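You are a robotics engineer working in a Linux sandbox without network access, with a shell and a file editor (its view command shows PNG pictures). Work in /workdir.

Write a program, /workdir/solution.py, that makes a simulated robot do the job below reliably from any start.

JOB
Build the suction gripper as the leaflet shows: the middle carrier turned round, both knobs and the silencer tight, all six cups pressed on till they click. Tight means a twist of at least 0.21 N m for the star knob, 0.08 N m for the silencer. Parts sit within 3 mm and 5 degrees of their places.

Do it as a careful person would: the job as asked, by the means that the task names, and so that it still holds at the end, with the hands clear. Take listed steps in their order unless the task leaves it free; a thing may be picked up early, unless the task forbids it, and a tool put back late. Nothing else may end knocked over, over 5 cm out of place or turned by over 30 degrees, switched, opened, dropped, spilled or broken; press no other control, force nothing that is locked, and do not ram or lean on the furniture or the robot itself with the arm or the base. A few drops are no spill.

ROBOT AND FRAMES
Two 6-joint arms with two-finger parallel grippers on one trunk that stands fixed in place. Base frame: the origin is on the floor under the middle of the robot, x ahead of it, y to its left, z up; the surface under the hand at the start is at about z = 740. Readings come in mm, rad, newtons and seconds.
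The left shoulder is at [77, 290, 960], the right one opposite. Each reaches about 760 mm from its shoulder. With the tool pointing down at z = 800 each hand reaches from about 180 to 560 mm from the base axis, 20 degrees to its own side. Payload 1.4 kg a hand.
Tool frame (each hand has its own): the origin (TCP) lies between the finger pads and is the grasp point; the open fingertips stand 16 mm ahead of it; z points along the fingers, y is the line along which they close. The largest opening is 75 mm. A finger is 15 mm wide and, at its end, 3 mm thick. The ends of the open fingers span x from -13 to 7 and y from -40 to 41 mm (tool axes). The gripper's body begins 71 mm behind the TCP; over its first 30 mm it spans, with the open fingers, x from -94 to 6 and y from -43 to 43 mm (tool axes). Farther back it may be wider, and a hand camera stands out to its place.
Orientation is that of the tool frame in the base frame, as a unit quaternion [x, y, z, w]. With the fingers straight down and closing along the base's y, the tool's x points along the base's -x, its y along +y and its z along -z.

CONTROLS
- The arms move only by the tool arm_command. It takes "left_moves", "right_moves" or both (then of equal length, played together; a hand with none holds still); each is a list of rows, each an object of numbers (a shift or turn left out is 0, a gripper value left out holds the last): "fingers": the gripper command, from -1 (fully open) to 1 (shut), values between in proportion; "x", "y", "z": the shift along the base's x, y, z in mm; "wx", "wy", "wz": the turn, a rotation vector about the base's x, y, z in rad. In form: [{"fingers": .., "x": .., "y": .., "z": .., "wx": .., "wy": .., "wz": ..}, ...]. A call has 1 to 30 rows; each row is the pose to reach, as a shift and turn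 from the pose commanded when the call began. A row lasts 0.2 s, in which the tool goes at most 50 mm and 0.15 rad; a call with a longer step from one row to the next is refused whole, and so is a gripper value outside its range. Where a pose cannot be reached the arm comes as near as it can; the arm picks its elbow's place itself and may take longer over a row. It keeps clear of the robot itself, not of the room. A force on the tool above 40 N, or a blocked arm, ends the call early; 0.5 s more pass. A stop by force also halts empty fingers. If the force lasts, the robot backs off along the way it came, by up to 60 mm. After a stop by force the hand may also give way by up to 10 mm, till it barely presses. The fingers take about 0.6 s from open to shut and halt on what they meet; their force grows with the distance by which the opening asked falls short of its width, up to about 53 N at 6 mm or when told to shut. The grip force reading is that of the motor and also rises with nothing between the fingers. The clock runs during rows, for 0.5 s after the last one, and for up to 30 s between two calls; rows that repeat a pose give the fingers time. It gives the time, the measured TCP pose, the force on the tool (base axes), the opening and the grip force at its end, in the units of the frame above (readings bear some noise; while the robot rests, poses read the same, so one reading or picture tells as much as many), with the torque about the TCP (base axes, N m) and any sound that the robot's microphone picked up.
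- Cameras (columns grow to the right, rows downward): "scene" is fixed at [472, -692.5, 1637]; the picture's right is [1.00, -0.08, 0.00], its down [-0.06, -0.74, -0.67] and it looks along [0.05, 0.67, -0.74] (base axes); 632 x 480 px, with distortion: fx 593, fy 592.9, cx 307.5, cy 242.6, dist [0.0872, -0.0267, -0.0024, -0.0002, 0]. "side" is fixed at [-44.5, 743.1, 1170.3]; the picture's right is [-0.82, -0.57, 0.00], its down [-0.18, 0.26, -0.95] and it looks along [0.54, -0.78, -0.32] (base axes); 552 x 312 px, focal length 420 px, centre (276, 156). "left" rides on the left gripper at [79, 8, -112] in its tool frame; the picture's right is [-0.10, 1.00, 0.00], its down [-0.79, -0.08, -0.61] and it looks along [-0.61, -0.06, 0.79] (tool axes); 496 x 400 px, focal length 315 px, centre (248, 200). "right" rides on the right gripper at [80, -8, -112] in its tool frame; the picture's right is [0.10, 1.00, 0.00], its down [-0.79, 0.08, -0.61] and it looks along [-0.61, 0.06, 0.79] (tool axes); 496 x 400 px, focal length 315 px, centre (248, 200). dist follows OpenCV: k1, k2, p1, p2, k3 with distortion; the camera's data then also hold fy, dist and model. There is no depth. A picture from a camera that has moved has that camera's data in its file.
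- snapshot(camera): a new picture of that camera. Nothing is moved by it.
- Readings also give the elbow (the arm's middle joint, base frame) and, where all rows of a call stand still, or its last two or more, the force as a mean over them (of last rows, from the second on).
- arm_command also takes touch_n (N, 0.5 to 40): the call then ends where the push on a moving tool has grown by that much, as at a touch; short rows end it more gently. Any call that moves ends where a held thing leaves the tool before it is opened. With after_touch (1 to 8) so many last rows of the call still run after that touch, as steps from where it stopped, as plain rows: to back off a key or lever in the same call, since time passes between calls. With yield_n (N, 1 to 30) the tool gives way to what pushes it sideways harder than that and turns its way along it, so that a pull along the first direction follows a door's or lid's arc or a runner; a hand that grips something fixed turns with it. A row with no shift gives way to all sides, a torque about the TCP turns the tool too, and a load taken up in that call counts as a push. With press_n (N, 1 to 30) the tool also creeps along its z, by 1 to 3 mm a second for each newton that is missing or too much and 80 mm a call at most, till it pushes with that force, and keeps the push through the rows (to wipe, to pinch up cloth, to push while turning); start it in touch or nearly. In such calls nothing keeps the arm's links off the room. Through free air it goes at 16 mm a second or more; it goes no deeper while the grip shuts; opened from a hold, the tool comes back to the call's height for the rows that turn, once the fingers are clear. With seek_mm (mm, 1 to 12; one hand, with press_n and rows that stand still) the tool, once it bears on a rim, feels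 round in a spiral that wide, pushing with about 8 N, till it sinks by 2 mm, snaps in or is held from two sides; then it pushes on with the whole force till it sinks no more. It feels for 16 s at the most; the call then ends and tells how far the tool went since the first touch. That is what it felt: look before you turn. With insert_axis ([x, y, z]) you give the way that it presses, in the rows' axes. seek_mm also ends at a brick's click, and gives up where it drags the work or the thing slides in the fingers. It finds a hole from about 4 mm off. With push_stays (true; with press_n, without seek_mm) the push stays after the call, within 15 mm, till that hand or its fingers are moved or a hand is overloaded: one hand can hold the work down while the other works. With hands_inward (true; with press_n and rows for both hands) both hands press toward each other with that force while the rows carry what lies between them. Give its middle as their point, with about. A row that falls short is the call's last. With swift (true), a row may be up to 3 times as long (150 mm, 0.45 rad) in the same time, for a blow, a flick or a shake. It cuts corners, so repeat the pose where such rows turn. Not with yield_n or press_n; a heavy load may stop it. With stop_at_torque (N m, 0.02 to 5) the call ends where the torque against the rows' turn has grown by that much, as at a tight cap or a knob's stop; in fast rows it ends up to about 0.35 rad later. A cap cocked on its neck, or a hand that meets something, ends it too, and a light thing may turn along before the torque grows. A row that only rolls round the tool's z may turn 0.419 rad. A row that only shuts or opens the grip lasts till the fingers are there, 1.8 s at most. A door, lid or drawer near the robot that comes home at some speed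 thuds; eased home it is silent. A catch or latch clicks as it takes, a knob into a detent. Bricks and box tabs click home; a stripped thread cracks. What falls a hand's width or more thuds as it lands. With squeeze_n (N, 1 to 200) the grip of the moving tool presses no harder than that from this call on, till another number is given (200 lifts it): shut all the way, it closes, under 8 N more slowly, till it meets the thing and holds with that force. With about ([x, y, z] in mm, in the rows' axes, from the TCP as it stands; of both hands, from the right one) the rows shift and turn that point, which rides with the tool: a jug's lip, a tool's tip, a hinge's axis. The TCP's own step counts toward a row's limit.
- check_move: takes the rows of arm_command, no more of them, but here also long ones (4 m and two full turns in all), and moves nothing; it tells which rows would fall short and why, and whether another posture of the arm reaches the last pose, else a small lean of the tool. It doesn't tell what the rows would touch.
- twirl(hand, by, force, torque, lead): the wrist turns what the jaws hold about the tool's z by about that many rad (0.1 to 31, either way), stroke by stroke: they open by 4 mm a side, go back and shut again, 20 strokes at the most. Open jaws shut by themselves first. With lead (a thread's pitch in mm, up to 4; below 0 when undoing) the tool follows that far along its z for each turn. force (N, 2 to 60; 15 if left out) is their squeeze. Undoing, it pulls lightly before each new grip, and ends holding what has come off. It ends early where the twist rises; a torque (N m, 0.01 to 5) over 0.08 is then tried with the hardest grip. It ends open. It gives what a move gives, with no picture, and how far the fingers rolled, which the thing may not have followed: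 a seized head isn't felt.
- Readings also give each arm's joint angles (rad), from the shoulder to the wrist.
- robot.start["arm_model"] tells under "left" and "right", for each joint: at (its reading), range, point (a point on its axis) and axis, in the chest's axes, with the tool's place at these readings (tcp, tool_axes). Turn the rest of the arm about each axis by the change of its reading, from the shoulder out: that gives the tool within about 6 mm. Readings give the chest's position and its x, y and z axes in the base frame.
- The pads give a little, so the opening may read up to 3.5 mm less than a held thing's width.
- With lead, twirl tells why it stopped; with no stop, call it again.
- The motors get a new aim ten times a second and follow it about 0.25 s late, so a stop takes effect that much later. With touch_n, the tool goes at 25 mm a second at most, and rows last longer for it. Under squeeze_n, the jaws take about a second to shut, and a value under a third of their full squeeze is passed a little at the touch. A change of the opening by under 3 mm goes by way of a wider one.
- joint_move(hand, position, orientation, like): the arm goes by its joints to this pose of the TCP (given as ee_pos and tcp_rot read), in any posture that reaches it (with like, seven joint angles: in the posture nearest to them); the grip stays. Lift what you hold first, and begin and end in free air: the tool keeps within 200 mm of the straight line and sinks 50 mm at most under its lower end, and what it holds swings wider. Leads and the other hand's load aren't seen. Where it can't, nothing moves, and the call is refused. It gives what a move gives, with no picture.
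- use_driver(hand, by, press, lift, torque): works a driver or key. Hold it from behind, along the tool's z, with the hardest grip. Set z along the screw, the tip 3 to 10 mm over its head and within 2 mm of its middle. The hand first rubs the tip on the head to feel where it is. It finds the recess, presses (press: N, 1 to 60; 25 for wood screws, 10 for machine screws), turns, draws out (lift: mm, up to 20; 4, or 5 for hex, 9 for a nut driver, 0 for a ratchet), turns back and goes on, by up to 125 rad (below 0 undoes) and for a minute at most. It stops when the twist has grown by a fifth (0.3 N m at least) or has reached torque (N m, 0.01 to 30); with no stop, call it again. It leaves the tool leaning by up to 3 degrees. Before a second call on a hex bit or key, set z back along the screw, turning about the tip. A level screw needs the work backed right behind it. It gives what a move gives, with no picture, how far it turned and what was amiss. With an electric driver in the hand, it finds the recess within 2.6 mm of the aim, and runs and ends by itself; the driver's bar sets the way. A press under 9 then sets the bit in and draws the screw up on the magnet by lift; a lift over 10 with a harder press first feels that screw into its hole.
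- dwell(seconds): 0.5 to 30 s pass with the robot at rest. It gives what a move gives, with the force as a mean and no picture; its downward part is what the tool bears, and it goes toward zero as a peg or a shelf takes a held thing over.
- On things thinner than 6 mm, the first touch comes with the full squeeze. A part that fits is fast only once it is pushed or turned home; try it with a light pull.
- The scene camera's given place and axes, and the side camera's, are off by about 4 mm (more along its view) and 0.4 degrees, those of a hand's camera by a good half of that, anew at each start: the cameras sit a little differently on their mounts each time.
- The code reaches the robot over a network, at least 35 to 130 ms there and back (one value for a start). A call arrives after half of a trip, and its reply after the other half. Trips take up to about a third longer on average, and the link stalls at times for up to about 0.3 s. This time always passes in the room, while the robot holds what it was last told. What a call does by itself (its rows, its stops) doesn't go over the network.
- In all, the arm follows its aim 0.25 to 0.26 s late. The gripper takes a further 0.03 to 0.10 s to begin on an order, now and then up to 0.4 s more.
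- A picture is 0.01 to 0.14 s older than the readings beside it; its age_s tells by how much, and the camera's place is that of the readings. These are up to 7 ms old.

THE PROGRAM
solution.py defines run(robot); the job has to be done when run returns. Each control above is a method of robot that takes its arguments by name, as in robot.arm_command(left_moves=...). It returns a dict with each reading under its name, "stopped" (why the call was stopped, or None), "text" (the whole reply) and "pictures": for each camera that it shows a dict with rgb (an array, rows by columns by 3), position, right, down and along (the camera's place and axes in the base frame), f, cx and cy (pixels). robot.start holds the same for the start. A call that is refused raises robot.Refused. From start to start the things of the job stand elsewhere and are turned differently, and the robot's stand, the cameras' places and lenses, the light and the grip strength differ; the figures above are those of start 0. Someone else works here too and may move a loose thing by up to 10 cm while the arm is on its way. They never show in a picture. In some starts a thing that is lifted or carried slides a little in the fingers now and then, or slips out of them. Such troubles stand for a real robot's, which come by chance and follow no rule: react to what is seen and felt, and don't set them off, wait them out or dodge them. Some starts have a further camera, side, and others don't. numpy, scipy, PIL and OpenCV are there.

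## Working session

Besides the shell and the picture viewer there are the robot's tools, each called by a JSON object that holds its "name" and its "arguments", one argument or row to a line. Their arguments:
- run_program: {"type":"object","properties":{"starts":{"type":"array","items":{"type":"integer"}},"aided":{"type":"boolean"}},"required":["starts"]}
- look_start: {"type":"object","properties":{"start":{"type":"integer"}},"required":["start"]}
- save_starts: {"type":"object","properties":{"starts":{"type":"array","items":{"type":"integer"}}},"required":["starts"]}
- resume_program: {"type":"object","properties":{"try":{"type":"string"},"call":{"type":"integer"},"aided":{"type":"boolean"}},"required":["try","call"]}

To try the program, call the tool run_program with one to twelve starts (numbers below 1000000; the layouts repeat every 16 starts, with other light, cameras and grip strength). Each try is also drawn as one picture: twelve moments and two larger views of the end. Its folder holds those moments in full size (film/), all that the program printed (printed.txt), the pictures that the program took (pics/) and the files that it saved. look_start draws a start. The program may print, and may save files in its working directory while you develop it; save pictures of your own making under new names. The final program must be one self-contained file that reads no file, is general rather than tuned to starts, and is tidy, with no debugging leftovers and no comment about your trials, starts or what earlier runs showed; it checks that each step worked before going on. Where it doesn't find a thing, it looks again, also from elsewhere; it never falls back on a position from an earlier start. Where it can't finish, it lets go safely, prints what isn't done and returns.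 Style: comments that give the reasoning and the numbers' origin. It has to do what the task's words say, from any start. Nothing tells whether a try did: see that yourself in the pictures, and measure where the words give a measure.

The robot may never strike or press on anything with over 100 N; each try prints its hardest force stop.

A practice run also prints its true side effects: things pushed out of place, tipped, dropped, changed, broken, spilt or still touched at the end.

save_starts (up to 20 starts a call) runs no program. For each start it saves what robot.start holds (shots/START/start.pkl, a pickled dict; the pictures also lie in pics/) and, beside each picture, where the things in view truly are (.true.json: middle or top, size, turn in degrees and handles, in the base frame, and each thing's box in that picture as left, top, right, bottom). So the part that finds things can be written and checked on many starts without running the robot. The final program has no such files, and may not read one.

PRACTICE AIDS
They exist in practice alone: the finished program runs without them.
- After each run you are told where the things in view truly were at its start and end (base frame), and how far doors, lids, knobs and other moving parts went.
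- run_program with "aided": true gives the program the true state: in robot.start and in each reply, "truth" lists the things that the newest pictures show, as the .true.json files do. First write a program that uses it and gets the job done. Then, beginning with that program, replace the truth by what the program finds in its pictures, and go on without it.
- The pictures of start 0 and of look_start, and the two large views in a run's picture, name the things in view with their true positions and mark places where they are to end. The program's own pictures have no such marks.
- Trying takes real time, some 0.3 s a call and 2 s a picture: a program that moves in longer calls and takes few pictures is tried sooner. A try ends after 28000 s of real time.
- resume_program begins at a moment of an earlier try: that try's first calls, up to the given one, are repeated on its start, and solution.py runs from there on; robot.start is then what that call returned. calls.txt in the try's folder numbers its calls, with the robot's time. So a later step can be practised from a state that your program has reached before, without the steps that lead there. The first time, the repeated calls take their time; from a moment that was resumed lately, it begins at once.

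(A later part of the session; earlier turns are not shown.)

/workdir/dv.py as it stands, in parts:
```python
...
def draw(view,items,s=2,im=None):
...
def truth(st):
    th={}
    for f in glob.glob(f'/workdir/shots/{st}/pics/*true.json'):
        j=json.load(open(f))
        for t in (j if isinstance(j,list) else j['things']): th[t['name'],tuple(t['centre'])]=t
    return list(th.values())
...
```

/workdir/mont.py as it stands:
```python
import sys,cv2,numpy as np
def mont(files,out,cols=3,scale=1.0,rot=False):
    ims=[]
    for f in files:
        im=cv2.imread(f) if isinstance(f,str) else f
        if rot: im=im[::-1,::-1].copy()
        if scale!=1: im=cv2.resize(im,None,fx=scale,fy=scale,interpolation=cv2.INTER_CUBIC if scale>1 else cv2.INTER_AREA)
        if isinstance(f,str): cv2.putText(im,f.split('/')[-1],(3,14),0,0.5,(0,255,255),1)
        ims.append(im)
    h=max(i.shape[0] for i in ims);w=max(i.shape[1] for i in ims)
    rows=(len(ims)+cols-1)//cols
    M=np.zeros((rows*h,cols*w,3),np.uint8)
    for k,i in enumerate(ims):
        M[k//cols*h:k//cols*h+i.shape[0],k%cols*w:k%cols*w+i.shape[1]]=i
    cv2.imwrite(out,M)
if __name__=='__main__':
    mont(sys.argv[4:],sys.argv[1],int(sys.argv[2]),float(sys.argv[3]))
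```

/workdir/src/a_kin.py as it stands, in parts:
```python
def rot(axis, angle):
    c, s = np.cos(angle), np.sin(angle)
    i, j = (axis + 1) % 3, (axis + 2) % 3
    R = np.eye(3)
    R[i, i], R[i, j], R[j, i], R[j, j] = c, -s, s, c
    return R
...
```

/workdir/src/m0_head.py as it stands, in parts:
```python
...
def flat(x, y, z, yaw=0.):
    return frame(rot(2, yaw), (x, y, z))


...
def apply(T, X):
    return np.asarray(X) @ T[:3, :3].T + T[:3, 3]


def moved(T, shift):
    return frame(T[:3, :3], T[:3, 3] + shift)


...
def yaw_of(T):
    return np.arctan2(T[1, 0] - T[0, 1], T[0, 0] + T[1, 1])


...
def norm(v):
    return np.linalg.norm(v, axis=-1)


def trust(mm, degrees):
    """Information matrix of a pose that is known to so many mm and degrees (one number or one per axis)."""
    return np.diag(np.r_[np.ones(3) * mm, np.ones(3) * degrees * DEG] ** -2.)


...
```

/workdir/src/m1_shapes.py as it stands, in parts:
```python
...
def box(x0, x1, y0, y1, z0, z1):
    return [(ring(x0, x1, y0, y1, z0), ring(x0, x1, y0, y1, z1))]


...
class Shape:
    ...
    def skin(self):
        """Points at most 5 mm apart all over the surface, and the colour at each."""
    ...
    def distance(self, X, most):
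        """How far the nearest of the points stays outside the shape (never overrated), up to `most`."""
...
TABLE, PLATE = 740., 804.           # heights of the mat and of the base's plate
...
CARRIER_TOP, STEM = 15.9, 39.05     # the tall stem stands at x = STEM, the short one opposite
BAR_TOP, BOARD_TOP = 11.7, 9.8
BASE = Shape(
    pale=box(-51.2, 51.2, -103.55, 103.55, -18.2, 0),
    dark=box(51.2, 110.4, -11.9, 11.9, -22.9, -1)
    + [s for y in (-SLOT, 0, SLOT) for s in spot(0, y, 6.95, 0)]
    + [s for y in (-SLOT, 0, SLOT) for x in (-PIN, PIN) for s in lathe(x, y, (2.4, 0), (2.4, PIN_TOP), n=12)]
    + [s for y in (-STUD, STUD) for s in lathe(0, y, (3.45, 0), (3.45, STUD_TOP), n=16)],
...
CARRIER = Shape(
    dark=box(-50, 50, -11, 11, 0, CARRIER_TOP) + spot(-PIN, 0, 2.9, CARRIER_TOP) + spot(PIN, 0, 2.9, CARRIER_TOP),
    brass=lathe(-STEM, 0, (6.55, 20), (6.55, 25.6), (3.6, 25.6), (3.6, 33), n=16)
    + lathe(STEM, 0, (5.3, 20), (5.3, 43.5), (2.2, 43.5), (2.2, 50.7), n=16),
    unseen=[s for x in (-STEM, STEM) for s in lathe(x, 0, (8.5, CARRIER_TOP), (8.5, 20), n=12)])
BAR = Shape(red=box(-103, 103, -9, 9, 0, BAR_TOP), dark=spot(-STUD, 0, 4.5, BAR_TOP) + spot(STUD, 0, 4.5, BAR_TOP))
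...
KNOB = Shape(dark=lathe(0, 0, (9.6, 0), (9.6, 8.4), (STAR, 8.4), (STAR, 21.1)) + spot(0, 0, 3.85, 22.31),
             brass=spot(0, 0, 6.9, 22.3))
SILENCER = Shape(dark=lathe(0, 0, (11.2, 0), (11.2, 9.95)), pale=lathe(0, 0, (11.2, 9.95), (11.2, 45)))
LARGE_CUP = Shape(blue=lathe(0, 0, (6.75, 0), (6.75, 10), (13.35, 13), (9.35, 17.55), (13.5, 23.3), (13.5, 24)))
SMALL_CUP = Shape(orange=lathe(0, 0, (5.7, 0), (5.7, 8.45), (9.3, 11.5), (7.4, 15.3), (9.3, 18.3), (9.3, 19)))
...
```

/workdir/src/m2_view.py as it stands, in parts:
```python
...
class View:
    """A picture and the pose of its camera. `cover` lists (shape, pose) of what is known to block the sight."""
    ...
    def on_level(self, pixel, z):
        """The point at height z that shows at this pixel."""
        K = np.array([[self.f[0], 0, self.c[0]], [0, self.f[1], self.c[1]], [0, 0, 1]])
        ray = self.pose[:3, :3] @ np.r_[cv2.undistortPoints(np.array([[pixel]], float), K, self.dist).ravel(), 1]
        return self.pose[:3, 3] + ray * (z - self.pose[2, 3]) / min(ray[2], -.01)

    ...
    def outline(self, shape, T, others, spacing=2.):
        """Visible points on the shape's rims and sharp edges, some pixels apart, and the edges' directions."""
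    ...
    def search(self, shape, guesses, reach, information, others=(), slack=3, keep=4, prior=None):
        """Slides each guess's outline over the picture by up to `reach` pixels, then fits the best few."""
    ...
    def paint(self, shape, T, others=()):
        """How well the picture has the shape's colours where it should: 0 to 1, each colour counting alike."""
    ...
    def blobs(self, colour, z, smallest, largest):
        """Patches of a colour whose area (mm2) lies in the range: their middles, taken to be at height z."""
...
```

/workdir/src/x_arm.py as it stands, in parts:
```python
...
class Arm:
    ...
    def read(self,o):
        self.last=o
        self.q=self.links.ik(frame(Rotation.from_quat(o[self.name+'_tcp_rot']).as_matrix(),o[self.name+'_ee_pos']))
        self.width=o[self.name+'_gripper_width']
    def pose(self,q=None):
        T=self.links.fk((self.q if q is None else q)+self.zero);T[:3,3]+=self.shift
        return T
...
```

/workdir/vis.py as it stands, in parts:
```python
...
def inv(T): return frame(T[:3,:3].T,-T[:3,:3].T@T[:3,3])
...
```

```bash
cd /workdir; cat src/m2_view.py src/a_kin.py src/x_arm.py dv.py
```

```text
# ---------------------------------------------------------------- pictures

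class Fit:
    """A pose found in a picture: its information matrix, and how many of the outline's points lie on edges."""

    def __init__(self, pose, information=np.zeros((6, 6)), hits=0, points=0):
        self.pose, self.information, self.hits = pose, information, hits
        self.share = hits / max(points, 1)
        self.merit = self.share * hits ** .3        # a good share counts for more the longer the outline is


class View:
    """A picture and the pose of its camera. `cover` lists (shape, pose) of what is known to block the sight."""
    PAD = 100

    def __init__(self, picture, pose=None, cover=()):
        self.rgb = picture['rgb']
        self.size = np.array(self.rgb.shape[1::-1])
        self.pose = from_axes([picture[k] for k in ('right', 'down', 'along')], picture['position']) if pose is None else pose
        self.f = np.array([picture['f'], picture.get('fy', picture['f'])])
        self.c = np.array([picture['cx'], picture['cy']]) - .5
        self.dist = np.array(picture.get('dist', np.zeros(5)), float)
        self.cover = list(cover)
        self.smooth = cv2.GaussianBlur(self.rgb.astype(np.float32), (0, 0), .6)
        self.gx, self.gy = cv2.Scharr(self.smooth, -1, 1, 0) / 32, cv2.Scharr(self.smooth, -1, 0, 1) / 32
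        self.responses, self.masks = {}, None

    def project(self, X):
        P = apply(inv(self.pose), X)
        x, y = (P[..., i] / np.maximum(P[..., 2], 5.) for i in (0, 1))
        k1, k2, p1, p2, k3 = self.dist
        r = np.minimum(x * x + y * y, 1.)
        return np.stack([x * k + 2 * p1 * x * y + p2 * (r + 2 * x * x),
                         y * k + 2 * p2 * x * y + p1 * (r + 2 * y * y)], -1) * self.f + self.c

    def on_level(self, pixel, z):
        """The point at height z that shows at this pixel."""
        K = np.array([[self.f[0], 0, self.c[0]], [0, self.f[1], self.c[1]], [0, 0, 1]])
        ray = self.pose[:3, :3] @ np.r_[cv2.undistortPoints(np.array([[pixel]], float), K, self.dist).ravel(), 1]
        return self.pose[:3, 3] + ray * (z - self.pose[2, 3]) / min(ray[2], -.01)

    def visible(self, shape, T, X, others):
        W, eye = apply(T, X), self.pose[:3, 3]
        uv = self.project(W)
        ok = ((uv > 3) & (uv < self.size - 4)).all(1) & (apply(inv(self.pose), W)[:, 2] > 20)
        for blocker, U, margin in [(shape, T, -.08)] + [(s, U, 1.) for s, U in self.cover] + [(s, U, .3) for s, U in others]:
            ok[ok] = ~blocker.hides(apply(inv(U), eye), apply(inv(U), W[ok]), margin)
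        return ok

    def outline(self, shape, T, others, spacing=2.):
        """Visible points on the shape's rims and sharp edges, some pixels apart, and the edges' directions."""
        planes = shape.planes.reshape(-1, 4)
        front = np.r_[planes[:, :3] @ apply(inv(T), self.pose[:3, 3]) > planes[:, 3], True]
        a, b, f, g, sharp = shape.edges.T
        keep = (front[f] != front[g]) | (front[f] & (sharp > 0))
        A, B = shape.corners[a[keep]], shape.corners[b[keep]]
        length = np.minimum(norm(self.project(apply(T, A)) - self.project(apply(T, B))), 900) + 1e-9
        end = np.cumsum(length)
        along = np.arange(spacing / 2, end[-1], spacing)
        e = np.searchsorted(end, along)
        X = B[e] + (A - B)[e] * ((end[e] - along) / length[e])[:, None]
        ok = self.visible(shape, T, X, others)
        D = (A - B)[e[ok]]
        return X[ok], D / norm(D)[:, None]

    def normals(self, T, X, D):
        uv = self.project(apply(T, X))
        t = self.project(apply(T, X + .1 * D)) - uv
        return uv, np.c_[t[:, 1], -t[:, 0]] / (norm(t)[:, None] + 1e-12)

    def nearest_edges(self, uv, n, reach):
        """Along each normal: the offset and the contrast of the likeliest edge that runs the right way."""
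        s = np.arange(-np.ceil(2 * reach) - 1, np.ceil(2 * reach) + 2) / 2
        line = (uv[:, None] + s[:, None] * n[:, None]).astype(np.float32)
        gx, gy = (cv2.remap(g, line, None, cv2.INTER_CUBIC) for g in (self.gx, self.gy))
        nx, ny = n[:, 0, None, None], n[:, 1, None, None]
        across, askew = norm(gx * nx + gy * ny), norm(gx * ny - gy * nx)
        before, here, after = across[:, :-2], across[:, 1:-1], across[:, 2:]
        peak = (here >= before) & (here > after) & (here > 4) & (askew[:, 1:-1] < .6 * here)    # grain stays under 4
        offset = s[1:-1] + peak * .25 * (before - after) / np.minimum(before + after - 2 * here, -1e-6)
        score = peak * np.sqrt(here) * np.exp(-1.5 * (offset / reach) ** 2)
        best = np.arange(len(uv)), score.argmax(1)
        return offset[best], here[best] * (score[best] > 0)

    def fit(self, shape, T, information, others=(), prior=None, reaches=(5, 4, 3, 2, 1.5, 1.5)):
        """Pulls the outline onto the picture's edges by robust least squares, with a prior on the pose."""
        prior = T if prior is None else prior
        for k, reach in enumerate(reaches):
            if k % 2 == 0:
                X, D = self.outline(shape, T, others)
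                if len(X) < 8:
                    return Fit(T)
            uv, n = self.normals(T, X, D)
            offset, contrast = self.nearest_edges(uv, n, reach)
            goal = uv + offset[:, None] * n
            for _ in range(4):
                W = apply(T, X)
                P = apply(inv(self.pose), W)
                miss = ((goal - self.project(W)) * n).sum(1)
                m = n * self.f / P[:, 2:]
                pull = np.c_[m, -(m * P[:, :2]).sum(1) / P[:, 2]] @ self.pose[:3, :3].T
                J = np.c_[pull, np.cross(W - T[:3, 3], pull)]
                weight = contrast / (contrast + 15) / (1 + (miss / (.3 * reach)) ** 2) / .6 ** 2
                H = J.T @ (J * weight[:, None])
                T = nudge(T, np.linalg.solve(H + information, J.T @ (weight * miss) + information @ gap(prior, T)))
        return Fit(T, H, int(((contrast > 0) & (abs(miss) < .8)).sum()), len(X))

    def response(self, slack):
        """For eight directions, how clear an edge lies within `slack` pixels of each pixel."""
        if slack not in self.responses:
            maps = []
            for angle in np.arange(8) * np.pi / 8:
                c, s = float(np.cos(angle)), float(np.sin(angle))
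                m = np.maximum(norm(self.gx * c + self.gy * s) - norm(self.gx * s - self.gy * c) - 2, 0)
                m = cv2.dilate(m / (m + 12), cv2.getStructuringElement(cv2.MORPH_ELLIPSE, (2 * slack + 1,) * 2))
                maps.append(np.pad(cv2.GaussianBlur(m, (0, 0), 1 + slack / 3), self.PAD))
            self.responses[slack] = maps
        return self.responses[slack]

    def search(self, shape, guesses, reach, information, others=(), slack=3, keep=4, prior=None):
        """Slides each guess's outline over the picture by up to `reach` pixels, then fits the best few."""
        maps, stride, span, slid = self.response(slack), 1 + (slack > 1), 2 * reach + 1, []
        for T in guesses:
            X, D = self.outline(shape, T, others, spacing=max(2., slack + 1.))
            if len(X) < 8:
                continue
            uv, n = self.normals(T, X, D)
            ways = np.round(np.arctan2(n[:, 1], n[:, 0]) * 8 / np.pi).astype(int) % 8
            total = sum(maps[way][v:v + span:stride, u:u + span:stride]
                        for (u, v), way in zip(np.round(uv).astype(int) + self.PAD - reach, ways))
            pixels = np.array(np.unravel_index(total.argmax(), total.shape))[::-1] * stride - reach
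            depth = apply(inv(self.pose) @ T, X.mean(0))[2]
            slid.append((total.max() / len(X) ** .8, moved(T, self.pose[:3, :2] @ (pixels / self.f * depth)), T))
        slid.sort(key=lambda s: -s[0])
        reaches = (2 * slack + 2, slack + 3, slack + 2, 3, 2, 2, 1.5, 1.5)
        fits = [self.fit(shape, T, information, others, guess if prior is None else prior, reaches) for _, T, guess in slid[:keep]]
        return max(fits, key=lambda f: f.merit, default=Fit(guesses[0]))

    def mask(self, colour):
        """Pixels of a colour, after the mat's green has been used to take out the camera's colour cast."""
        if self.masks is None:
            h, s, v = cv2.split(cv2.cvtColor(self.smooth, cv2.COLOR_RGB2HSV))
            green = (h > 90) & (h < 195) & (s > .15) & (v > 50)
            mat = np.median(self.smooth[green], 0) if green.mean() > .02 else MAT
            h, s, v = cv2.split(cv2.cvtColor((self.smooth * (MAT / mat)).astype(np.float32), cv2.COLOR_RGB2HSV))
            self.masks = dict(
                brass=(h > 28) & (h < 70) & (s > .33) & (v > 45),
                red=((h < 12) | (h > 335)) & (s > .45) & (v > 30),
                orange=(h > 4) & (h < 28) & (s > .5) & (v > 50),
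                blue=(h > 200) & (h < 240) & (s > .45) & (v > 40),
                pale=(s < .17) & (v > 120),
                dark=(v < 55) | ((v < 150) & ((s < .15) | ((s < .3) & (h > 180)))))
        return self.masks[colour]

    def paint(self, shape, T, others=()):
        """How well the picture has the shape's colours where it should: 0 to 1, each colour counting alike."""
        X, colours = shape.skin()
        ok = colours != 'unseen'
        ok[ok] = self.visible(shape, T, X[ok], others)
        u, v = np.round(self.project(apply(T, X[ok]))).astype(int).T
        agree = [self.mask(c)[v, u][colours[ok] == c] for c in set(colours[ok])]
        weights = [len(a) ** .5 for a in agree]
        return np.average([a.mean() for a in agree], weights=weights) if agree else 0.

    def blobs(self, colour, z, smallest, largest):
        """Patches of a colour whose area (mm2) lies in the range: their middles, taken to be at height z."""
        _, _, stats, middles = cv2.connectedComponentsWithStats(self.mask(colour).astype(np.uint8))
        found = []
        for pixels, middle in zip(stats[1:, cv2.CC_STAT_AREA], middles[1:]):
            point = self.on_level(middle, z)
            if pixels > 2 and smallest < pixels * (apply(inv(self.pose), point)[2] / self.f[0]) ** 2 < largest:
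                found.append(point)
        return found


MAT = np.array([90., 128., 106.])       # the mat's colour where the base's plate looks plain grey

def rot(axis, angle):
    c, s = np.cos(angle), np.sin(angle)
    i, j = (axis + 1) % 3, (axis + 2) % 3
    R = np.eye(3)
    R[i, i], R[i, j], R[j, i], R[j, j] = c, -s, s, c
    return R
DOWN = np.diag([-1., 1., -1.])
def hand(az=0., lean=0.):
    return rot(2, az) @ rot(1, -lean) @ DOWN
class Linkage:
    def __init__(self, start, name):
        model = start['arm_model'][name]
        used = [0, 1, 3, 4, 5, 6]
        point = np.array(model['point'])[used] + start['chest position']
        axis = np.array(model['axis'])[used]
        tool = frame(Rotation.from_matrix(np.array(model['tool_axes']).T).as_matrix(), np.add(model['tcp'], start['chest position']))
        wrist = point[4] + axis[4] * ((point[5] - point[4]) @ axis[4])
        self.foot = np.r_[point[0, :2], point[1, 2]]
        self.out = np.linalg.norm(point[1] - self.foot)
        self.upper, self.fore, self.drop = np.linalg.norm(np.diff(np.vstack([point[1:4], wrist]), axis=0), axis=1)
        self.wrist = apply(inv(tool), wrist)
        self.q0 = q = self.ik(tool)
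        sense = np.sign((self.jacobian(q)[3:].T * axis).sum(1))
        self.limits = np.sort(q[:, None] + sense[:, None] * (np.array(model['range']) - np.array(model['at'])[:, None])[used], axis=1)
    def fk(self, q):
        pitch = np.cumsum(q[1:4])
        length = np.array([self.upper, self.fore, -self.drop])
        R = rot(2, q[0]) @ rot(1, pitch[2]) @ rot(0, q[4]) @ rot(2, q[5]) @ DOWN
        wrist = self.foot + rot(2, q[0]) @ [self.out + length @ np.sin(pitch), 0, length @ np.cos(pitch)]
        return frame(R, wrist - R @ self.wrist)
    def ik(self, T):
        x, y, z = apply(T, self.wrist) - self.foot
        swing = np.arctan2(y, x)
        R = rot(2, -swing) @ T[:3, :3] @ DOWN
        pitch, side, roll = np.arctan2(R[0, 2], R[2, 2]), -np.arcsin(R[1, 2]), np.arctan2(R[1, 0], R[1, 1])
        r, h = np.hypot(x, y) - self.out + self.drop * np.sin(pitch), z + self.drop * np.cos(pitch)
        c = (r * r + h * h - self.upper ** 2 - self.fore ** 2) / (2 * self.upper * self.fore)
        elbow = np.arccos(np.clip(c, -1, 1))
        shoulder = np.arctan2(r, h) - np.arctan2(self.fore * np.sin(elbow), self.upper + self.fore * np.cos(elbow))
        return np.array([swing, shoulder, elbow, pitch - shoulder - elbow, side, roll])
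    def jacobian(self, q):
        T = self.fk(q)
        return np.array([gap(self.fk(q + d), T) for d in np.eye(6) * 1e-5]).T * 1e5
import pickle,time
np.set_printoptions(precision=1,suppress=True,linewidth=200)
LOG=[]
rad=np.radians
class Arm:
    def __init__(self, robot, name):
        self.robot,self.name=robot,name
        self.links=Linkage(robot.start,name);self.zero=np.zeros(6);self.shift=np.zeros(3)
        self.read(robot.start);self.aim=self.q.copy()
    def read(self,o):
        self.last=o
        self.q=self.links.ik(frame(Rotation.from_quat(o[self.name+'_tcp_rot']).as_matrix(),o[self.name+'_ee_pos']))
        self.width=o[self.name+'_gripper_width']
    def pose(self,q=None):
        T=self.links.fk((self.q if q is None else q)+self.zero);T[:3,3]+=self.shift
        return T
    def joints(self,T):
        return self.links.ik(frame(T[:3,:3],T[:3,3]-self.shift))-self.zero
    def fits(self,q):
        return all(a[2]>.25 and (a>self.links.limits[:,0]+.04).all() and (a<self.links.limits[:,1]-.04).all() for a in (q,q+self.zero))
    def send(self,aims,fingers=None,tag='',**kw):
        T0=self.links.fk(self.aim);rows=[dict(zip(('x','y','z','wx','wy','wz'),map(float,gap(self.links.fk(q),T0)))) for q in aims]
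        if fingers is not None:
            for r in rows: r['fingers']=fingers
        o=self.robot.arm_command(**{self.name+'_moves':rows},**kw);self.read(o);self.aim=np.array(aims[-1])
        if 'measured one' in o['text']: self.aim=self.q.copy()
        extra=[l for l in o['text'].split('\n') if not l.startswith(('left_','right_','chest','clock')) and 'allow a turn' not in l]
        LOG.append(dict(kind='move',hand=self.name,aim=self.aim.copy(),q=self.q.copy(),o=o,tag=tag,extra=extra,kw=kw))
        if o['stopped']: print(tag,o['stopped'],extra)
        return o
    def goq(self,q,fingers=None,step=35,hold=2,**kw):
        assert self.fits(q),q
        for n in range(1,100):
            s=np.linspace(0,1,n+1);s=.5*s+.25*(1-np.cos(np.pi*s))
            qs=self.aim+s[:,None]*(q-self.aim);P=[self.links.fk(a) for a in qs]
            d=np.array([gap(a,b) for a,b in zip(P,P[1:])])
            if np.linalg.norm(d[:,:3],axis=1).max()<step and np.linalg.norm(d[:,3:],axis=1).max()<.14: break
        qs=list(qs[1:])+[q]*hold
        for i in range(0,len(qs),30): o=self.send(qs[i:i+30],fingers,**kw)
        return o
    def go(self,p,R,**kw): return self.goq(self.joints(frame(R,p)),**kw)
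    def snap(self,cam=None,tag=''):
        cam=cam or self.name;o=self.robot.snapshot(camera=cam)
        LOG.append(dict(kind='snap',hand=self.name,cam=cam,pic=o['pictures'][cam],o=self.last,truth=o.get('truth'),q=self.q.copy(),aim=self.aim.copy(),tag=tag))
        return o['pictures'][cam]
import pickle,json,glob,time,sys,os
for f in ('m0_head','m1_shapes','m2_view'): exec(open(f'/workdir/src/{f}.py').read())
from mont import mont
np.set_printoptions(precision=1,suppress=True,linewidth=200)
def draw(view,items,s=2,im=None):
    im=cv2.resize(view.rgb[:,:,::-1],None,fx=s,fy=s,interpolation=cv2.INTER_CUBIC) if im is None else im
    for shape,T,others in items:
        X,D=view.outline(shape,T,others)
        if not len(X): continue
        uv,n=view.normals(T,X,D);off,mag=view.nearest_edges(uv,n,1.5)
        for p,o,m in zip(uv,off,mag):
            cv2.circle(im,tuple(np.round(((p+.5)*s-.5)*8).astype(int)),3,(0,255,255) if m>0 and abs(o)<.8 else (255,0,255),-1,cv2.LINE_AA,3)
    return im
def truth(st):
    th={}
    for f in glob.glob(f'/workdir/shots/{st}/pics/*true.json'):
        j=json.load(open(f))
        for t in (j if isinstance(j,list) else j['things']): th[t['name'],tuple(t['centre'])]=t
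    return list(th.values())
def classes(v):
    im=np.zeros_like(v.rgb)+np.uint8([0,110,0])
    for c,k in dict(pale=(255,255,255),dark=(0,0,0),blue=(255,0,0),orange=(0,140,255),red=(0,0,255),brass=(0,255,255)).items(): im[v.mask(c)]=k
    return im
```

View /workdir/start0/pics/000_scene.png

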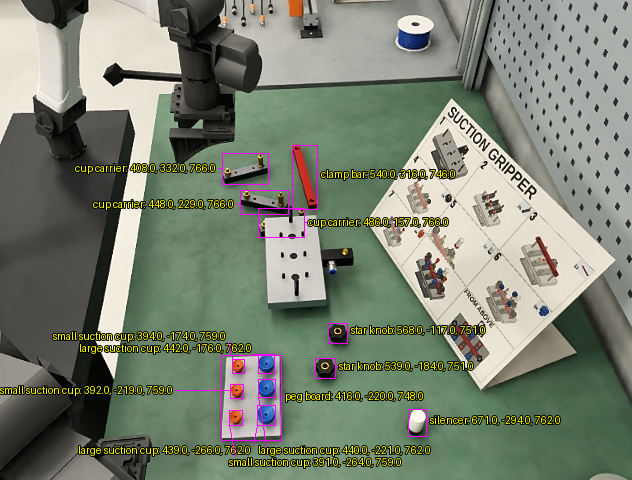

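```bash
cd /workdir; cat body.py | head -70; python3 -c "
import pickle,glob
seen=set()
for f in sorted(glob.glob('runs/*/log.pkl')):
    L=pickle.load(open(f,'rb'))
    for e in L:
        if isinstance(e,dict) and e.get('kind')=='move':
            import re
            k=re.sub(r'[-0-9.]+','#',' | '.join(e['extra']))
            if k not in seen: seen.add(k); print(f,e['o']['stopped'],e['extra'],e['kw'])
print(e.keys()); 
m=[e for e in L if e['kind']=='move'][-1]; print(m['o'].keys()); print(m['o']['text'])
"; cat mont.py; grep -n "def mount_of" -A22 geo.py; ls runs/006_start0 runs/006_start0/pics | head -30
```

```text
def run(robot):
    try: go(robot)
    finally: pickle.dump(LOG,open('log.pkl','wb'))
def go(robot):
    L=Arm(robot,'left');R=Arm(robot,'right');rng=np.random.default_rng(1)
    R.go([250,-450,980],hand());L.go([250,450,980],hand());L.snap('scene','scene');L.snap(tag='mount');R.snap(tag='mount')
    # fine moves
    L.go([400,250,930],hand(0,rad(10)),fingers=1)
    for p,az,ln in (((503,50,880),0,25),((480,110,880),-20,12)):
        L.go(np.add(p,[0,0,40]),hand(rad(az),rad(ln)));L.snap(tag='base')
        for k in range(20):
            L.go(np.add(p,[0,0,38-2*k]),hand(rad(az),rad(ln)),hold=0,tag='down')
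        L.snap(tag='base');a0=L.aim.copy()
        for k in range(25):
            a=L.aim.copy();a[3:5]+=rng.normal(0,.008,2);a[3:5]=np.clip(a[3:5],a0[3:5]-.03,a0[3:5]+.03);L.send([a],tag='wrist')
        L.snap(tag='base')
        for k in range(8):
            a=a0+rng.normal(0,.01,6)
            L.send([a+np.array([.008,.03,-.025,.025,.02,.02])*(-1)**i*(1-i/10) for i in range(10) for _ in range(1+k%2)]+[a],tag='dither%d'%(k%2))
    # stiffness
    for p,az,ln in (((500,52,850),-29,25),((468,105,850),-25,10),((535,5,850),-32,36)):
        L.go(np.add(p,[0,0,40]),hand(rad(az),rad(ln)))
        for z in list(range(835,785,-4))+list(range(791,840,8)):
            o=L.go([p[0],p[1],z],hand(rad(az),rad(ln)),hold=5,tag='press%d'%ln)
            if o['stopped']: break
        L.go(np.add(p,[0,0,40]),hand(rad(az),rad(ln)))
    L.go([250,450,980],hand())
import sys,cv2,numpy as np
def mont(files,out,cols=3,scale=1.0,rot=False):
    ims=[]
    for f in files:
        im=cv2.imread(f) if isinstance(f,str) else f
        if rot: im=im[::-1,::-1].copy()
        if scale!=1: im=cv2.resize(im,None,fx=scale,fy=scale,interpolation=cv2.INTER_CUBIC if scale>1 else cv2.INTER_AREA)
        if isinstance(f,str): cv2.putText(im,f.split('/')[-1],(3,14),0,0.5,(0,255,255),1)
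        ims.append(im)
    h=max(i.shape[0] for i in ims);w=max(i.shape[1] for i in ims)
    rows=(len(ims)+cols-1)//cols
    M=np.zeros((rows*h,cols*w,3),np.uint8)
    for k,i in enumerate(ims):
        M[k//cols*h:k//cols*h+i.shape[0],k%cols*w:k%cols*w+i.shape[1]]=i
    cv2.imwrite(out,M)
if __name__=='__main__':
    mont(sys.argv[4:],sys.argv[1],int(sys.argv[2]),float(sys.argv[3]))
76:def mount_of(S,h):
77-    v=View(S['pic'],MOUNT[h]);v.h=265;F=fingers(G,S['o'][h+'_gripper_width'])
78-    T,H,g,n=v.search(F,[frame(p=MOUNT[h][:3,2]*d) for d in (-5,-2.5,0,2.5,5)],18,prior(3,.15),slack=1,prior=np.eye(4))
79-    return inv(T)@MOUNT[h],T,g
80-def knob_s(g,x=0,y=0,z=0):
81-    s=lathe(x,y,(g['k_hr'],z),(g['k_hr'],z+g['k_z']))+lathe(x,y,(g['k_i'],z+g['k_z']),(g['k_i'],z+g['k_h']))
82-    return s+spot(x,y,g['k_b'],z+g['k_h'])+spot(x,y,g['k_o'],z+g['k_h']+.01)
83-def silencer(g): return Shape(lathe(0,0,(g['s_b'],0),(g['s_b'],g['s_z']))+lathe(0,0,(g['s_r'],g['s_z']),(g['s_r'],g['s_h'])))
84-for k,v in dict(k_m=15.5,k_v=13.8,k_t=21.5,k_e=22.3,s_t=43.5,s_u=10).items(): G.setdefault(k,v)
85-def knob(g):
86-    (lo,hi),=lathe(0,0,(1,g['k_z']),(1,g['k_t']));r=np.tile([17,g['k_m'],g['k_v'],g['k_m']],6);s=np.c_[r,r,r*0+1]
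87-    return Shape(lathe(0,0,(g['k_hr'],0),(g['k_hr'],g['k_z']))+[(lo*s,hi*s)]+spot(0,0,g['k_b'],g['k_e'])+spot(0,0,g['k_o'],g['k_e']+.01))
88-def silencer(g): return Shape(lathe(0,0,(g['s_b'],0),(g['s_b'],g['s_z']),(g['s_r'],g['s_z']),(g['s_r'],g['s_h'])))
runs/006_start0:
calls.txt
film
film.png
log.pkl
pics
printed.txt
solution.py

runs/006_start0/pics:
000_left.json
000_left.png
000_right.json
000_right.png
000_scene.json
000_scene.png
000_side.json
000_side.png
004_scene.json
004_scene.png
005_left.json
005_left.png
006_right.json
006_right.png
010_left.json
010_left.png
033_left.json
033_left.png
063_left.json
063_left.pngTraceback (most recent call last):
  File "<string>", line 9, in <module>
    k=re.sub(r'[-0-9.]+','#',' | '.join(e['extra']))
                                        ~^^^^^^^^^
KeyError: 'extra'
```

```bash
cd /workdir; python3 -c "
import pickle,glob,re
seen=set()
for f in sorted(glob.glob('runs/*/log.pkl')):
    L=pickle.load(open(f,'rb'))
    for e in L:
        if isinstance(e,dict) and e.get('kind')=='move' and 'text' in e.get('o',{}):
            ex=[l for l in e['o']['text'].split('\n') if not l.startswith(('left_','right_','chest','clock'))]
            k=re.sub(r'[-0-9.]+','#',' | '.join(ex))
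            if k not in seen: seen.add(k); print(f,e['o']['stopped'],ex)
m=[e for e in L if e['kind']=='move'][-1]; print(m['o'].keys()); print(m['o']['text'])
" | cut -c1-900 | head -60; head -20 runs/006_start0/calls.txt | cut -c1-200
```

```text
runs/003_start0/log.pkl None ["right joints allow a turn about the tool's z of: [2.443, -1.745]"]
runs/003_start0/log.pkl None ["left joints allow a turn about the tool's z of: [2.094, -2.269]"]
dict_keys(['stopped', 'text', 'clock', 'left_ee_pos', 'left_tcp_rot', 'left_ft_force', 'left_mean force', 'left_ft_torque', 'left_gripper_width', 'left_finger_force', 'left_joint angles', 'left_elbow', 'right_ee_pos', 'right_tcp_rot', 'right_ft_force', 'right_mean force', 'right_ft_torque', 'right_gripper_width', 'right_finger_force', 'right_joint angles', 'right_elbow', "left joints allow a turn about the tool's z of", 'chest position', 'chest axes', 'truth', 'pictures'])
clock: 267.7
left_ee_pos: [253.7, 451.0, 978.7]
left_tcp_rot: [-0.002, 1.0, 0.002, 0.002]
left_ft_force: [1.9, 1.1, -0.2]
left_mean force: [2.97, 1.41, 0.97]
left_ft_torque: [0.04, -0.05, 0.04]
left_gripper_width: 0.1
left_finger_force: 42.3
left_joint angles: [-0.565, 0.031, 0.0, 1.799, 1.306, 1.574, -0.56]
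left_elbow: [86.0, 312.7, 1225.3]
right_ee_pos: [248.4, -449.1, 980.0]
right_tcp_rot: [0.003, 1.0, -0.001, -0.003]
right_ft_force: [0.2, -0.4, 0.6]
right_mean force: [0.27, -0.43, 0.39]
right_ft_torque: [0.05, 0.02, -0.02]
right_gripper_width: 75.1
right_finger_force: 0.1
right_joint angles: [-0.569, 0.019, 0.0, 1.808, 1.319, 1.576, -0.564]
right_elbow: [78.9, -313.3, 1224.5]
left joints allow a turn about the tool's z of: [1.396, -2.793]
chest position: [0.1, 0.1, 960.2]
chest axes: [[1.0, 0.0, 0.0], [0.0, 1.0, 0.0], [0.0, 0.0, 1.0]]
1 1.4 s arm_command
2 5.2 s arm_command
3 5.3 s snapshot
4 5.4 s snapshot
5 5.5 s snapshot
6 8.5 s arm_command
7 11.3 s arm_command
8 11.3 s snapshot
9 12.1 s arm_command
10 12.9 s arm_command
11 13.7 s arm_command
12 14.4 s arm_command
13 15.2 s arm_command
14 15.9 s arm_command
15 16.7 s arm_command
16 17.6 s arm_command
17 18.3 s arm_command
18 19.1 s arm_command
19 19.9 s arm_command
20 20.6 s arm_command
```

```bash
cd /workdir; python3 - <<'E'
import re
s=open('src/m2_view.py').read()
s=s.replace("""            self.masks = dict(
                brass=(h > 28) & (h < 70) & (s > .33) & (v > 45),""","""            self.masks = dict(
                mat=(h > 95) & (h < 175) & (s > .17) & (v > 30),
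                brass=(h > 28) & (h < 70) & (s > .3) & (v > 45),""")
s=s.replace("""                dark=(v < 55) | ((v < 150) & ((s < .15) | ((s < .3) & (h > 180)))))
""","""                dark=(v < 55) | ((v < 150) & ((s < .15) | ((s < .3) & (h > 180)))))
            self.masks['grey'] = self.masks['pale'] | self.masks['dark']
""")
open('src/m2_view.py','w').write(s)
s=open('src/m1_shapes.py').read()
s=s.replace("""    dark=box(-50, 50, -11, 11, 0, CARRIER_TOP)""","""    grey=box(-50, 50, -11, 11, 0, CARRIER_TOP)""")
open('src/m1_shapes.py','w').write(s)
E
cat > src/m3_find.py <<'E'


# ---------------------------------------------------------------- things and finding them

class Kind:
    """What is known of a sort of part.

    marks:    (colour, point) of patches that give it away in a picture
    period:   the turn about its z after which it looks the same; 0 for a round part
    level:    the height it stands on
    """

    def __init__(self, name, count, shape, marks, period, level=TABLE):
        self.name, self.count, self.shape, self.marks, self.period, self.level = name, count, shape, marks, period, level


CARRIERS = Kind('cup carrier', 3, CARRIER, [('brass', (STEM, 0, 33)), ('brass', (-STEM, 0, 25))], 2 * np.pi)
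BARS = Kind('clamp bar', 1, BAR, [('red', (x, 0, 8)) for x in (0, -40, 40)], np.pi)
KNOBS = Kind('star knob', 2, KNOB, [('dark', (0, 0, 15)), ('brass', (0, 0, 22))], np.pi / 3)
SILENCERS = Kind('silencer', 1, SILENCER, [('pale', (0, 0, 29))], 0)
LARGE_CUPS = Kind('large suction cup', 3, LARGE_CUP, [('blue', (0, 0, 16))], 0, TABLE + BOARD_TOP)
SMALL_CUPS = Kind('small suction cup', 3, SMALL_CUP, [('orange', (0, 0, 12))], 0, TABLE + BOARD_TOP)
KINDS = [BARS, CARRIERS, LARGE_CUPS, SMALL_CUPS, KNOBS, SILENCERS]
AREAS = dict(brass=(15, 700), red=(500, 9000), dark=(400, 3000), pale=(400, 2200), blue=(200, 1400), orange=(80, 800))


def on_bench(p):
    return 250 < p[0] < 800 and abs(p[1]) < 520


def detect(view, kind, others, z_error):
    """Every part of this kind that the picture shows, the clearest first."""
    found = []
    yaws = np.arange(0, kind.period - .01, min(10 * DEG, kind.period / 4 if kind is KNOBS else kind.period / 36)) if kind.period else [0]
    for colour in sorted({c for c, _ in kind.marks}):
        marks = [np.array(p, float) for c, p in kind.marks if c == colour]
        for pixel in view.blobs(colour, kind.level + marks[0][2], *AREAS[colour]):
            guesses = [moved(flat(*view.on_level(pixel, kind.level + mark[2]), yaw), -rot(2, yaw) @ mark)
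                       for mark in marks for yaw in yaws]
            if not on_bench(guesses[0][:3, 3]):
                continue
            paints = np.array([view.paint(kind.shape, T, others, quick=True) for T in guesses])
            best = [guesses[i] for i in np.argsort(-paints)[:4] if paints[i] > .35]
            if best:
                reach = int(10 * view.f[0] / norm(best[0][:3, 3] - view.pose[:3, 3]))
                fit = view.search(kind.shape, best, reach, trust((20, 20, z_error), (.3, .3, 20)), others, slack=1)
                fit.paint = view.paint(kind.shape, fit.pose, others)
                fit.seen=fit.hits/max(len(view.outline(kind.shape,fit.pose,())[0]),1)
                found.append(fit)
    found.sort(key=lambda f: -f.merit * f.paint)
    kept = []
    for fit in found:
        if all(other.shape_gap > 0 for other in ()) and all(
                kind.shape.distance(apply(inv(other.pose) @ fit.pose, kind.shape.skin()[0]), 1.) > -1 for other in kept):
            kept.append(fit)
    return kept
E
python3 - <<'E'
s=open('/workdir/src/m2_view.py').read()
s=s.replace('''    def paint(self, shape, T, others=()):
        """How well the picture has the shape's colours where it should: 0 to 1, each colour counting alike."""
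        X, colours = shape.skin()
''','''    def paint(self, shape, T, others=(), quick=False):
        """How well the picture has the shape's colours where it should, from 0 to 1."""
        X, colours = (a[::3 if quick else 1] for a in shape.skin())
''')
s=s.replace('''        """Patches of a colour whose area (mm2) lies in the range: their middles, taken to be at height z."""''','''        """The middles (pixels) of the patches of a colour whose area in mm2, at height z, lies in the range."""''')
s=s.replace("found.append(point)","found.append(middle)")
open('/workdir/src/m2_view.py','w').write(s)
s=open('/workdir/dv.py').read()
s=s.replace("('m0_head','m1_shapes','m2_view')","sorted(x[:-3] for x in os.listdir('/workdir/src') if x[0]=='m')")
open('/workdir/dv.py','w').write(s)
E
cat > d1.py <<'E'
from dv import *
ims=[]
for st in map(int,sys.argv[1:]):
    S=pickle.load(open(f'shots/{st}/start.pkl','rb'));v=View(S['pictures']['scene']);tr=truth(st)
    t0=time.time()
    b=v.search(BASE,[flat(503,20,PLATE,a*DEG) for a in (-8,-4,0,4,8)],50,trust((50,50,.01),(.01,.01,10)))
    tb=[t for t in tr if 'base' in t['name']]
    print(st,'base',b.pose[:3,3],round(yaw_of(b.pose)/DEG,1),round(b.share,2),b.hits,tb and tb[0]['centre'])
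    others=[(BASE,b.pose)];items=[(BASE,b.pose,[])]
    for kind in KINDS:
        fs=detect(v,kind,others,.01)
        T=[t for t in tr if t['name']==kind.name]
        out=[]
        for f in fs:
            d=min([norm(np.array(t['centre'][:2])-f.pose[:2,3]) for t in T]+[999])
            if f.paint*f.share>.2 or d<15: out.append('%s%.0f s%.2f p%.2f h%d'%('' if d<15 else '**',d,f.share,f.paint,f.hits))
            if f.share>.5 and f.paint>.55: items.append((kind.shape,f.pose,list(others)));others.append((kind.shape,f.pose))
        print('   ',kind.name[:9],len(T),' | '.join(out))
    print('    time',round(time.time()-t0,1))
    ims.append(draw(v,items)[200:960,300:1100])
mont(ims,'v/a.png',2)
E
python3 d1.py 0 1 2 3
```

```text
0 base [503.1  29.9 804. ] -0.0 0.9 328 []
    clamp bar 1 6 s0.95 p0.52 h116
    cup carri 3 5 s0.81 p0.80 h105 | 5 s0.81 p0.80 h105 | 6 s0.77 p0.84 h103 | 6 s0.76 p0.83 h102 | **18 s0.67 p0.76 h6 | **134 s0.56 p0.65 h5
    large suc 3 5 s0.88 p1.00 h75 | 5 s0.93 p0.94 h75 | 5 s0.90 p0.94 h73
    small suc 3 5 s0.78 p0.81 h47 | 4 s0.80 p0.73 h52 | 5 s0.70 p0.83 h40
    star knob 2 5 s0.86 p0.76 h61 | 5 s0.86 p0.76 h61 | 5 s0.87 p0.75 h59 | 5 s0.87 p0.75 h59 | **84 s0.55 p0.95 h16 | **343 s0.43 p0.65 h19 | **218 s0.43 p0.52 h31 | **478 s0.45 p0.51 h17 | **390 s0.41 p0.52 h18
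    silencer 1 5 s0.94 p0.85 h67
    time 10.3
1 base [501.7  18.8 804. ] -0.2 0.8 372 []
    clamp bar 1 15 s0.98 p0.74 h210
    cup carri 3 13 s0.84 p0.84 h144 | 13 s0.84 p0.84 h144 | 14 s0.79 p0.81 h138 | 14 s0.78 p0.81 h137 | 14 s0.70 p0.80 h125 | 14 s0.70 p0.79 h125 | **278 s0.39 p0.69 h19
    large suc 3 12 s0.88 p1.00 h64 | 12 s0.87 p0.93 h62 | 11 s0.86 p0.90 h62
    small suc 3 12 s0.89 p0.92 h47 | 11 s0.91 p0.88 h48 | 12 s0.89 p0.83 h47
    star knob 2 13 s0.88 p0.72 h56 | 13 s0.81 p0.79 h54 | 13 s0.81 p0.79 h54 | 13 s0.88 p0.71 h56 | **294 s0.62 p0.52 h32 | **168 s0.54 p0.64 h14 | **205 s0.53 p0.44 h37 | **351 s0.52 p0.49 h27
    silencer 1 13 s0.95 p0.88 h55
    time 12.9
2 base [509.1  34.2 804. ] 0.1 0.64 269 []
    clamp bar 1 11 s0.96 p0.64 h185
    cup carri 3 10 s0.83 p0.91 h111 | 10 s0.83 p0.91 h111 | 10 s0.83 p0.78 h136 | 10 s0.83 p0.78 h136
    large suc 3 11 s0.85 p0.90 h58 | 12 s0.88 p0.87 h58 | 11 s0.84 p0.90 h56
    small suc 3 11 s0.92 p0.80 h45 | 12 s0.90 p0.75 h44 | 12 s0.84 p0.74 h41
    star knob 2 12 s0.85 p0.77 h52 | 12 s0.85 p0.76 h52 | 13 s0.84 p0.79 h48 | 13 s0.84 p0.77 h48 | **289 s0.42 p0.55 h27
    silencer 1 12 s0.92 p0.78 h48 | **644 s0.43 p0.82 h10
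    time 10.5
3 base [498.7  31.5 804. ] -0.2 0.72 266 []
    clamp bar 1 2 s0.96 p0.66 h180
    cup carri 3 3 s0.82 p0.93 h132 | 3 s0.81 p0.93 h131 | 3 s0.69 p0.93 h104 | 3 s0.72 p0.90 h105
    large suc 3 2 s0.95 p0.79 h59 | 3 s0.84 p0.69 h51 | 5 s0.77 p0.71 h46
    small suc 3 2 s0.91 p0.74 h42 | 2 s1.00 p0.58 h43 | 2 s1.00 p0.54 h45
    star knob 2 1 s0.87 p0.66 h45 | 1 s0.85 p0.67 h44 | 1 s0.84 p0.64 h43 | 1 s0.80 p0.64 h41 | **317 s0.36 p0.61 h20
    silencer 1 1 s0.85 p0.80 h41
    time 11.4
```

```bash
cd /workdir; cat k6.py | head -60; cat a4.py | head -50
```

```text
from geo import *
from base0 import Kin
import pickle
np.set_printoptions(precision=2,suppress=True,linewidth=220)
D,_,_=pickle.load(open('k1.pkl','rb'))
D=[d for d in D if np.abs(d['qc']-d['q']).max()<.03];print(len(D))
Ks={(st,h):Kin(pickle.load(open(f'shots/{st}/start.pkl','rb')),h) for st in range(3) for h in('left','right')}
# separate regression: position error and rotation error, each on the joint Jacobian + constant
allr=[]
for key,K in Ks.items():
    DD=[d for d in D if (d['st'],d['h'])==key]
    T0=DD[0]['T0'];B=flat(*T0[:2,3],803,rotvec(T0[:3,:3])[2])
    E=np.array([gap(B@d['C']@inv(d['M']),d['tool']) for d in DD])
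    J=np.array([K.fk(d['q'],True)[2] for d in DD]);R=np.array([d['tool'][:3,:3] for d in DD]);n=len(DD);I=np.tile(np.eye(3),(n,1,1))
    def reg(A,y,sig,s):
        A=A.reshape(-1,A.shape[-1]);y=y.ravel();w=np.ones(len(y))
        for _ in range(5):
            x=np.linalg.solve(A.T@(A*w[:,None])/s**2+np.diag(1/np.array(sig,float)**2),A.T@(w*y)/s**2);r=y-A@x;w=1/(1+(r/(3*s))**2)
        return x,r.reshape(-1,3)
    print(key)
    x,r=reg(np.concatenate([J[:,3:],R],2),E[:,3:]*1000,[100]*6+[4]*3,3);print(' rot J',x,r.std(0))
    x2,r2=reg(np.concatenate([I,R],2),E[:,3:]*1000,[100]*3+[100]*3,3);print(' rot I',x2,r2.std(0))
    x3,r3=reg(np.concatenate([J[:,:3]/1000,I,R],2),E[:,:3],[100]*6+[100]*3+[1]*3,.7);print(' pos J',x3,r3.std(0))
    for d,a,b in zip(DD,r,r3): allr.append((key,d,a,b))
pickle.dump(allr,open('k6.pkl','wb'))
for key,d,a,b in sorted([r for r in allr if r[0]==(2,'left')],key=lambda r:r[1]['q'][5]): print(d['q'],((d['qc']-d['q'])*1000).round(),d['tau'][1:],a.round(1),b.round(1),round(d['g'],2))
from geo import *
exec(open('src/a_kin.py').read())
import pickle
from mont import mont
np.set_printoptions(precision=1,suppress=True,linewidth=200,floatmode='fixed')
L=pickle.load(open('runs/005_start0/log.pkl','rb'));s=pickle.load(open('shots/0/start.pkl','rb'));K=Linkage(s,'right');KL=Linkage(s,'left')
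M=mount_of([l for l in L if l.get('tag')=='mount' and l['cam']=='right'][0],'right')[0]
def hull(w):
    s=box(-88,2,-43,43,-85,-71)
    for sg in (-1,1):
        r=[np.array([[a,sg*(w/2+i),z],[a,sg*(w/2+t),z],[b,sg*(w/2+t),z],[b,sg*(w/2+i),z]]) for z,a,b,i,t in ((15.6,5.5,-6,0,2.7),(-12.5,5.7,-31,0,7.7),(-52,6,-67,0,24),(-68,6,-90,0,24))]
        s+=[(r[1],r[0]),(r[2],r[1]),(r[3],r[2])]
    C=MOUNT['left'];s+=[tuple(apply(C,x) for x in box(-11,11,-11,11,-22,0)[0])]
    s+=lathe(-44,0,(29,-190),(29,-85))
    return Shape(s)
ims=[]
for l in [l for l in L if l['kind']=='snap' and l['tag'].startswith('shape')]:
    T=K.fk(l['q']+[0,0.002,-.021,-.037,0,0]);T[:3,3]+=[-19,0,0];v=View(l['pic'],T@M)
    U=KL.fk(l['other']+[0,.02,-.035,.135,-.025,0]);U[:3,3]+=[24,-3,-2];w=75 if int(l['tag'][5:])%90 else 22.5
    S=hull(w);F,H,g,n=v.search(S,[U],25,prior(10,1),[(gripper(75),T,1.)],slack=2);print(gap(F,U)*[1,1,1,57,57,57],g)
    v.rgb=(255*(v.rgb/255.)**.5).astype(np.uint8)
    ims.append(draw(v,[(S,F,[])],3)[::-1,::-1][270:900,540:1110])
mont(ims,'v/b.png',3)
```

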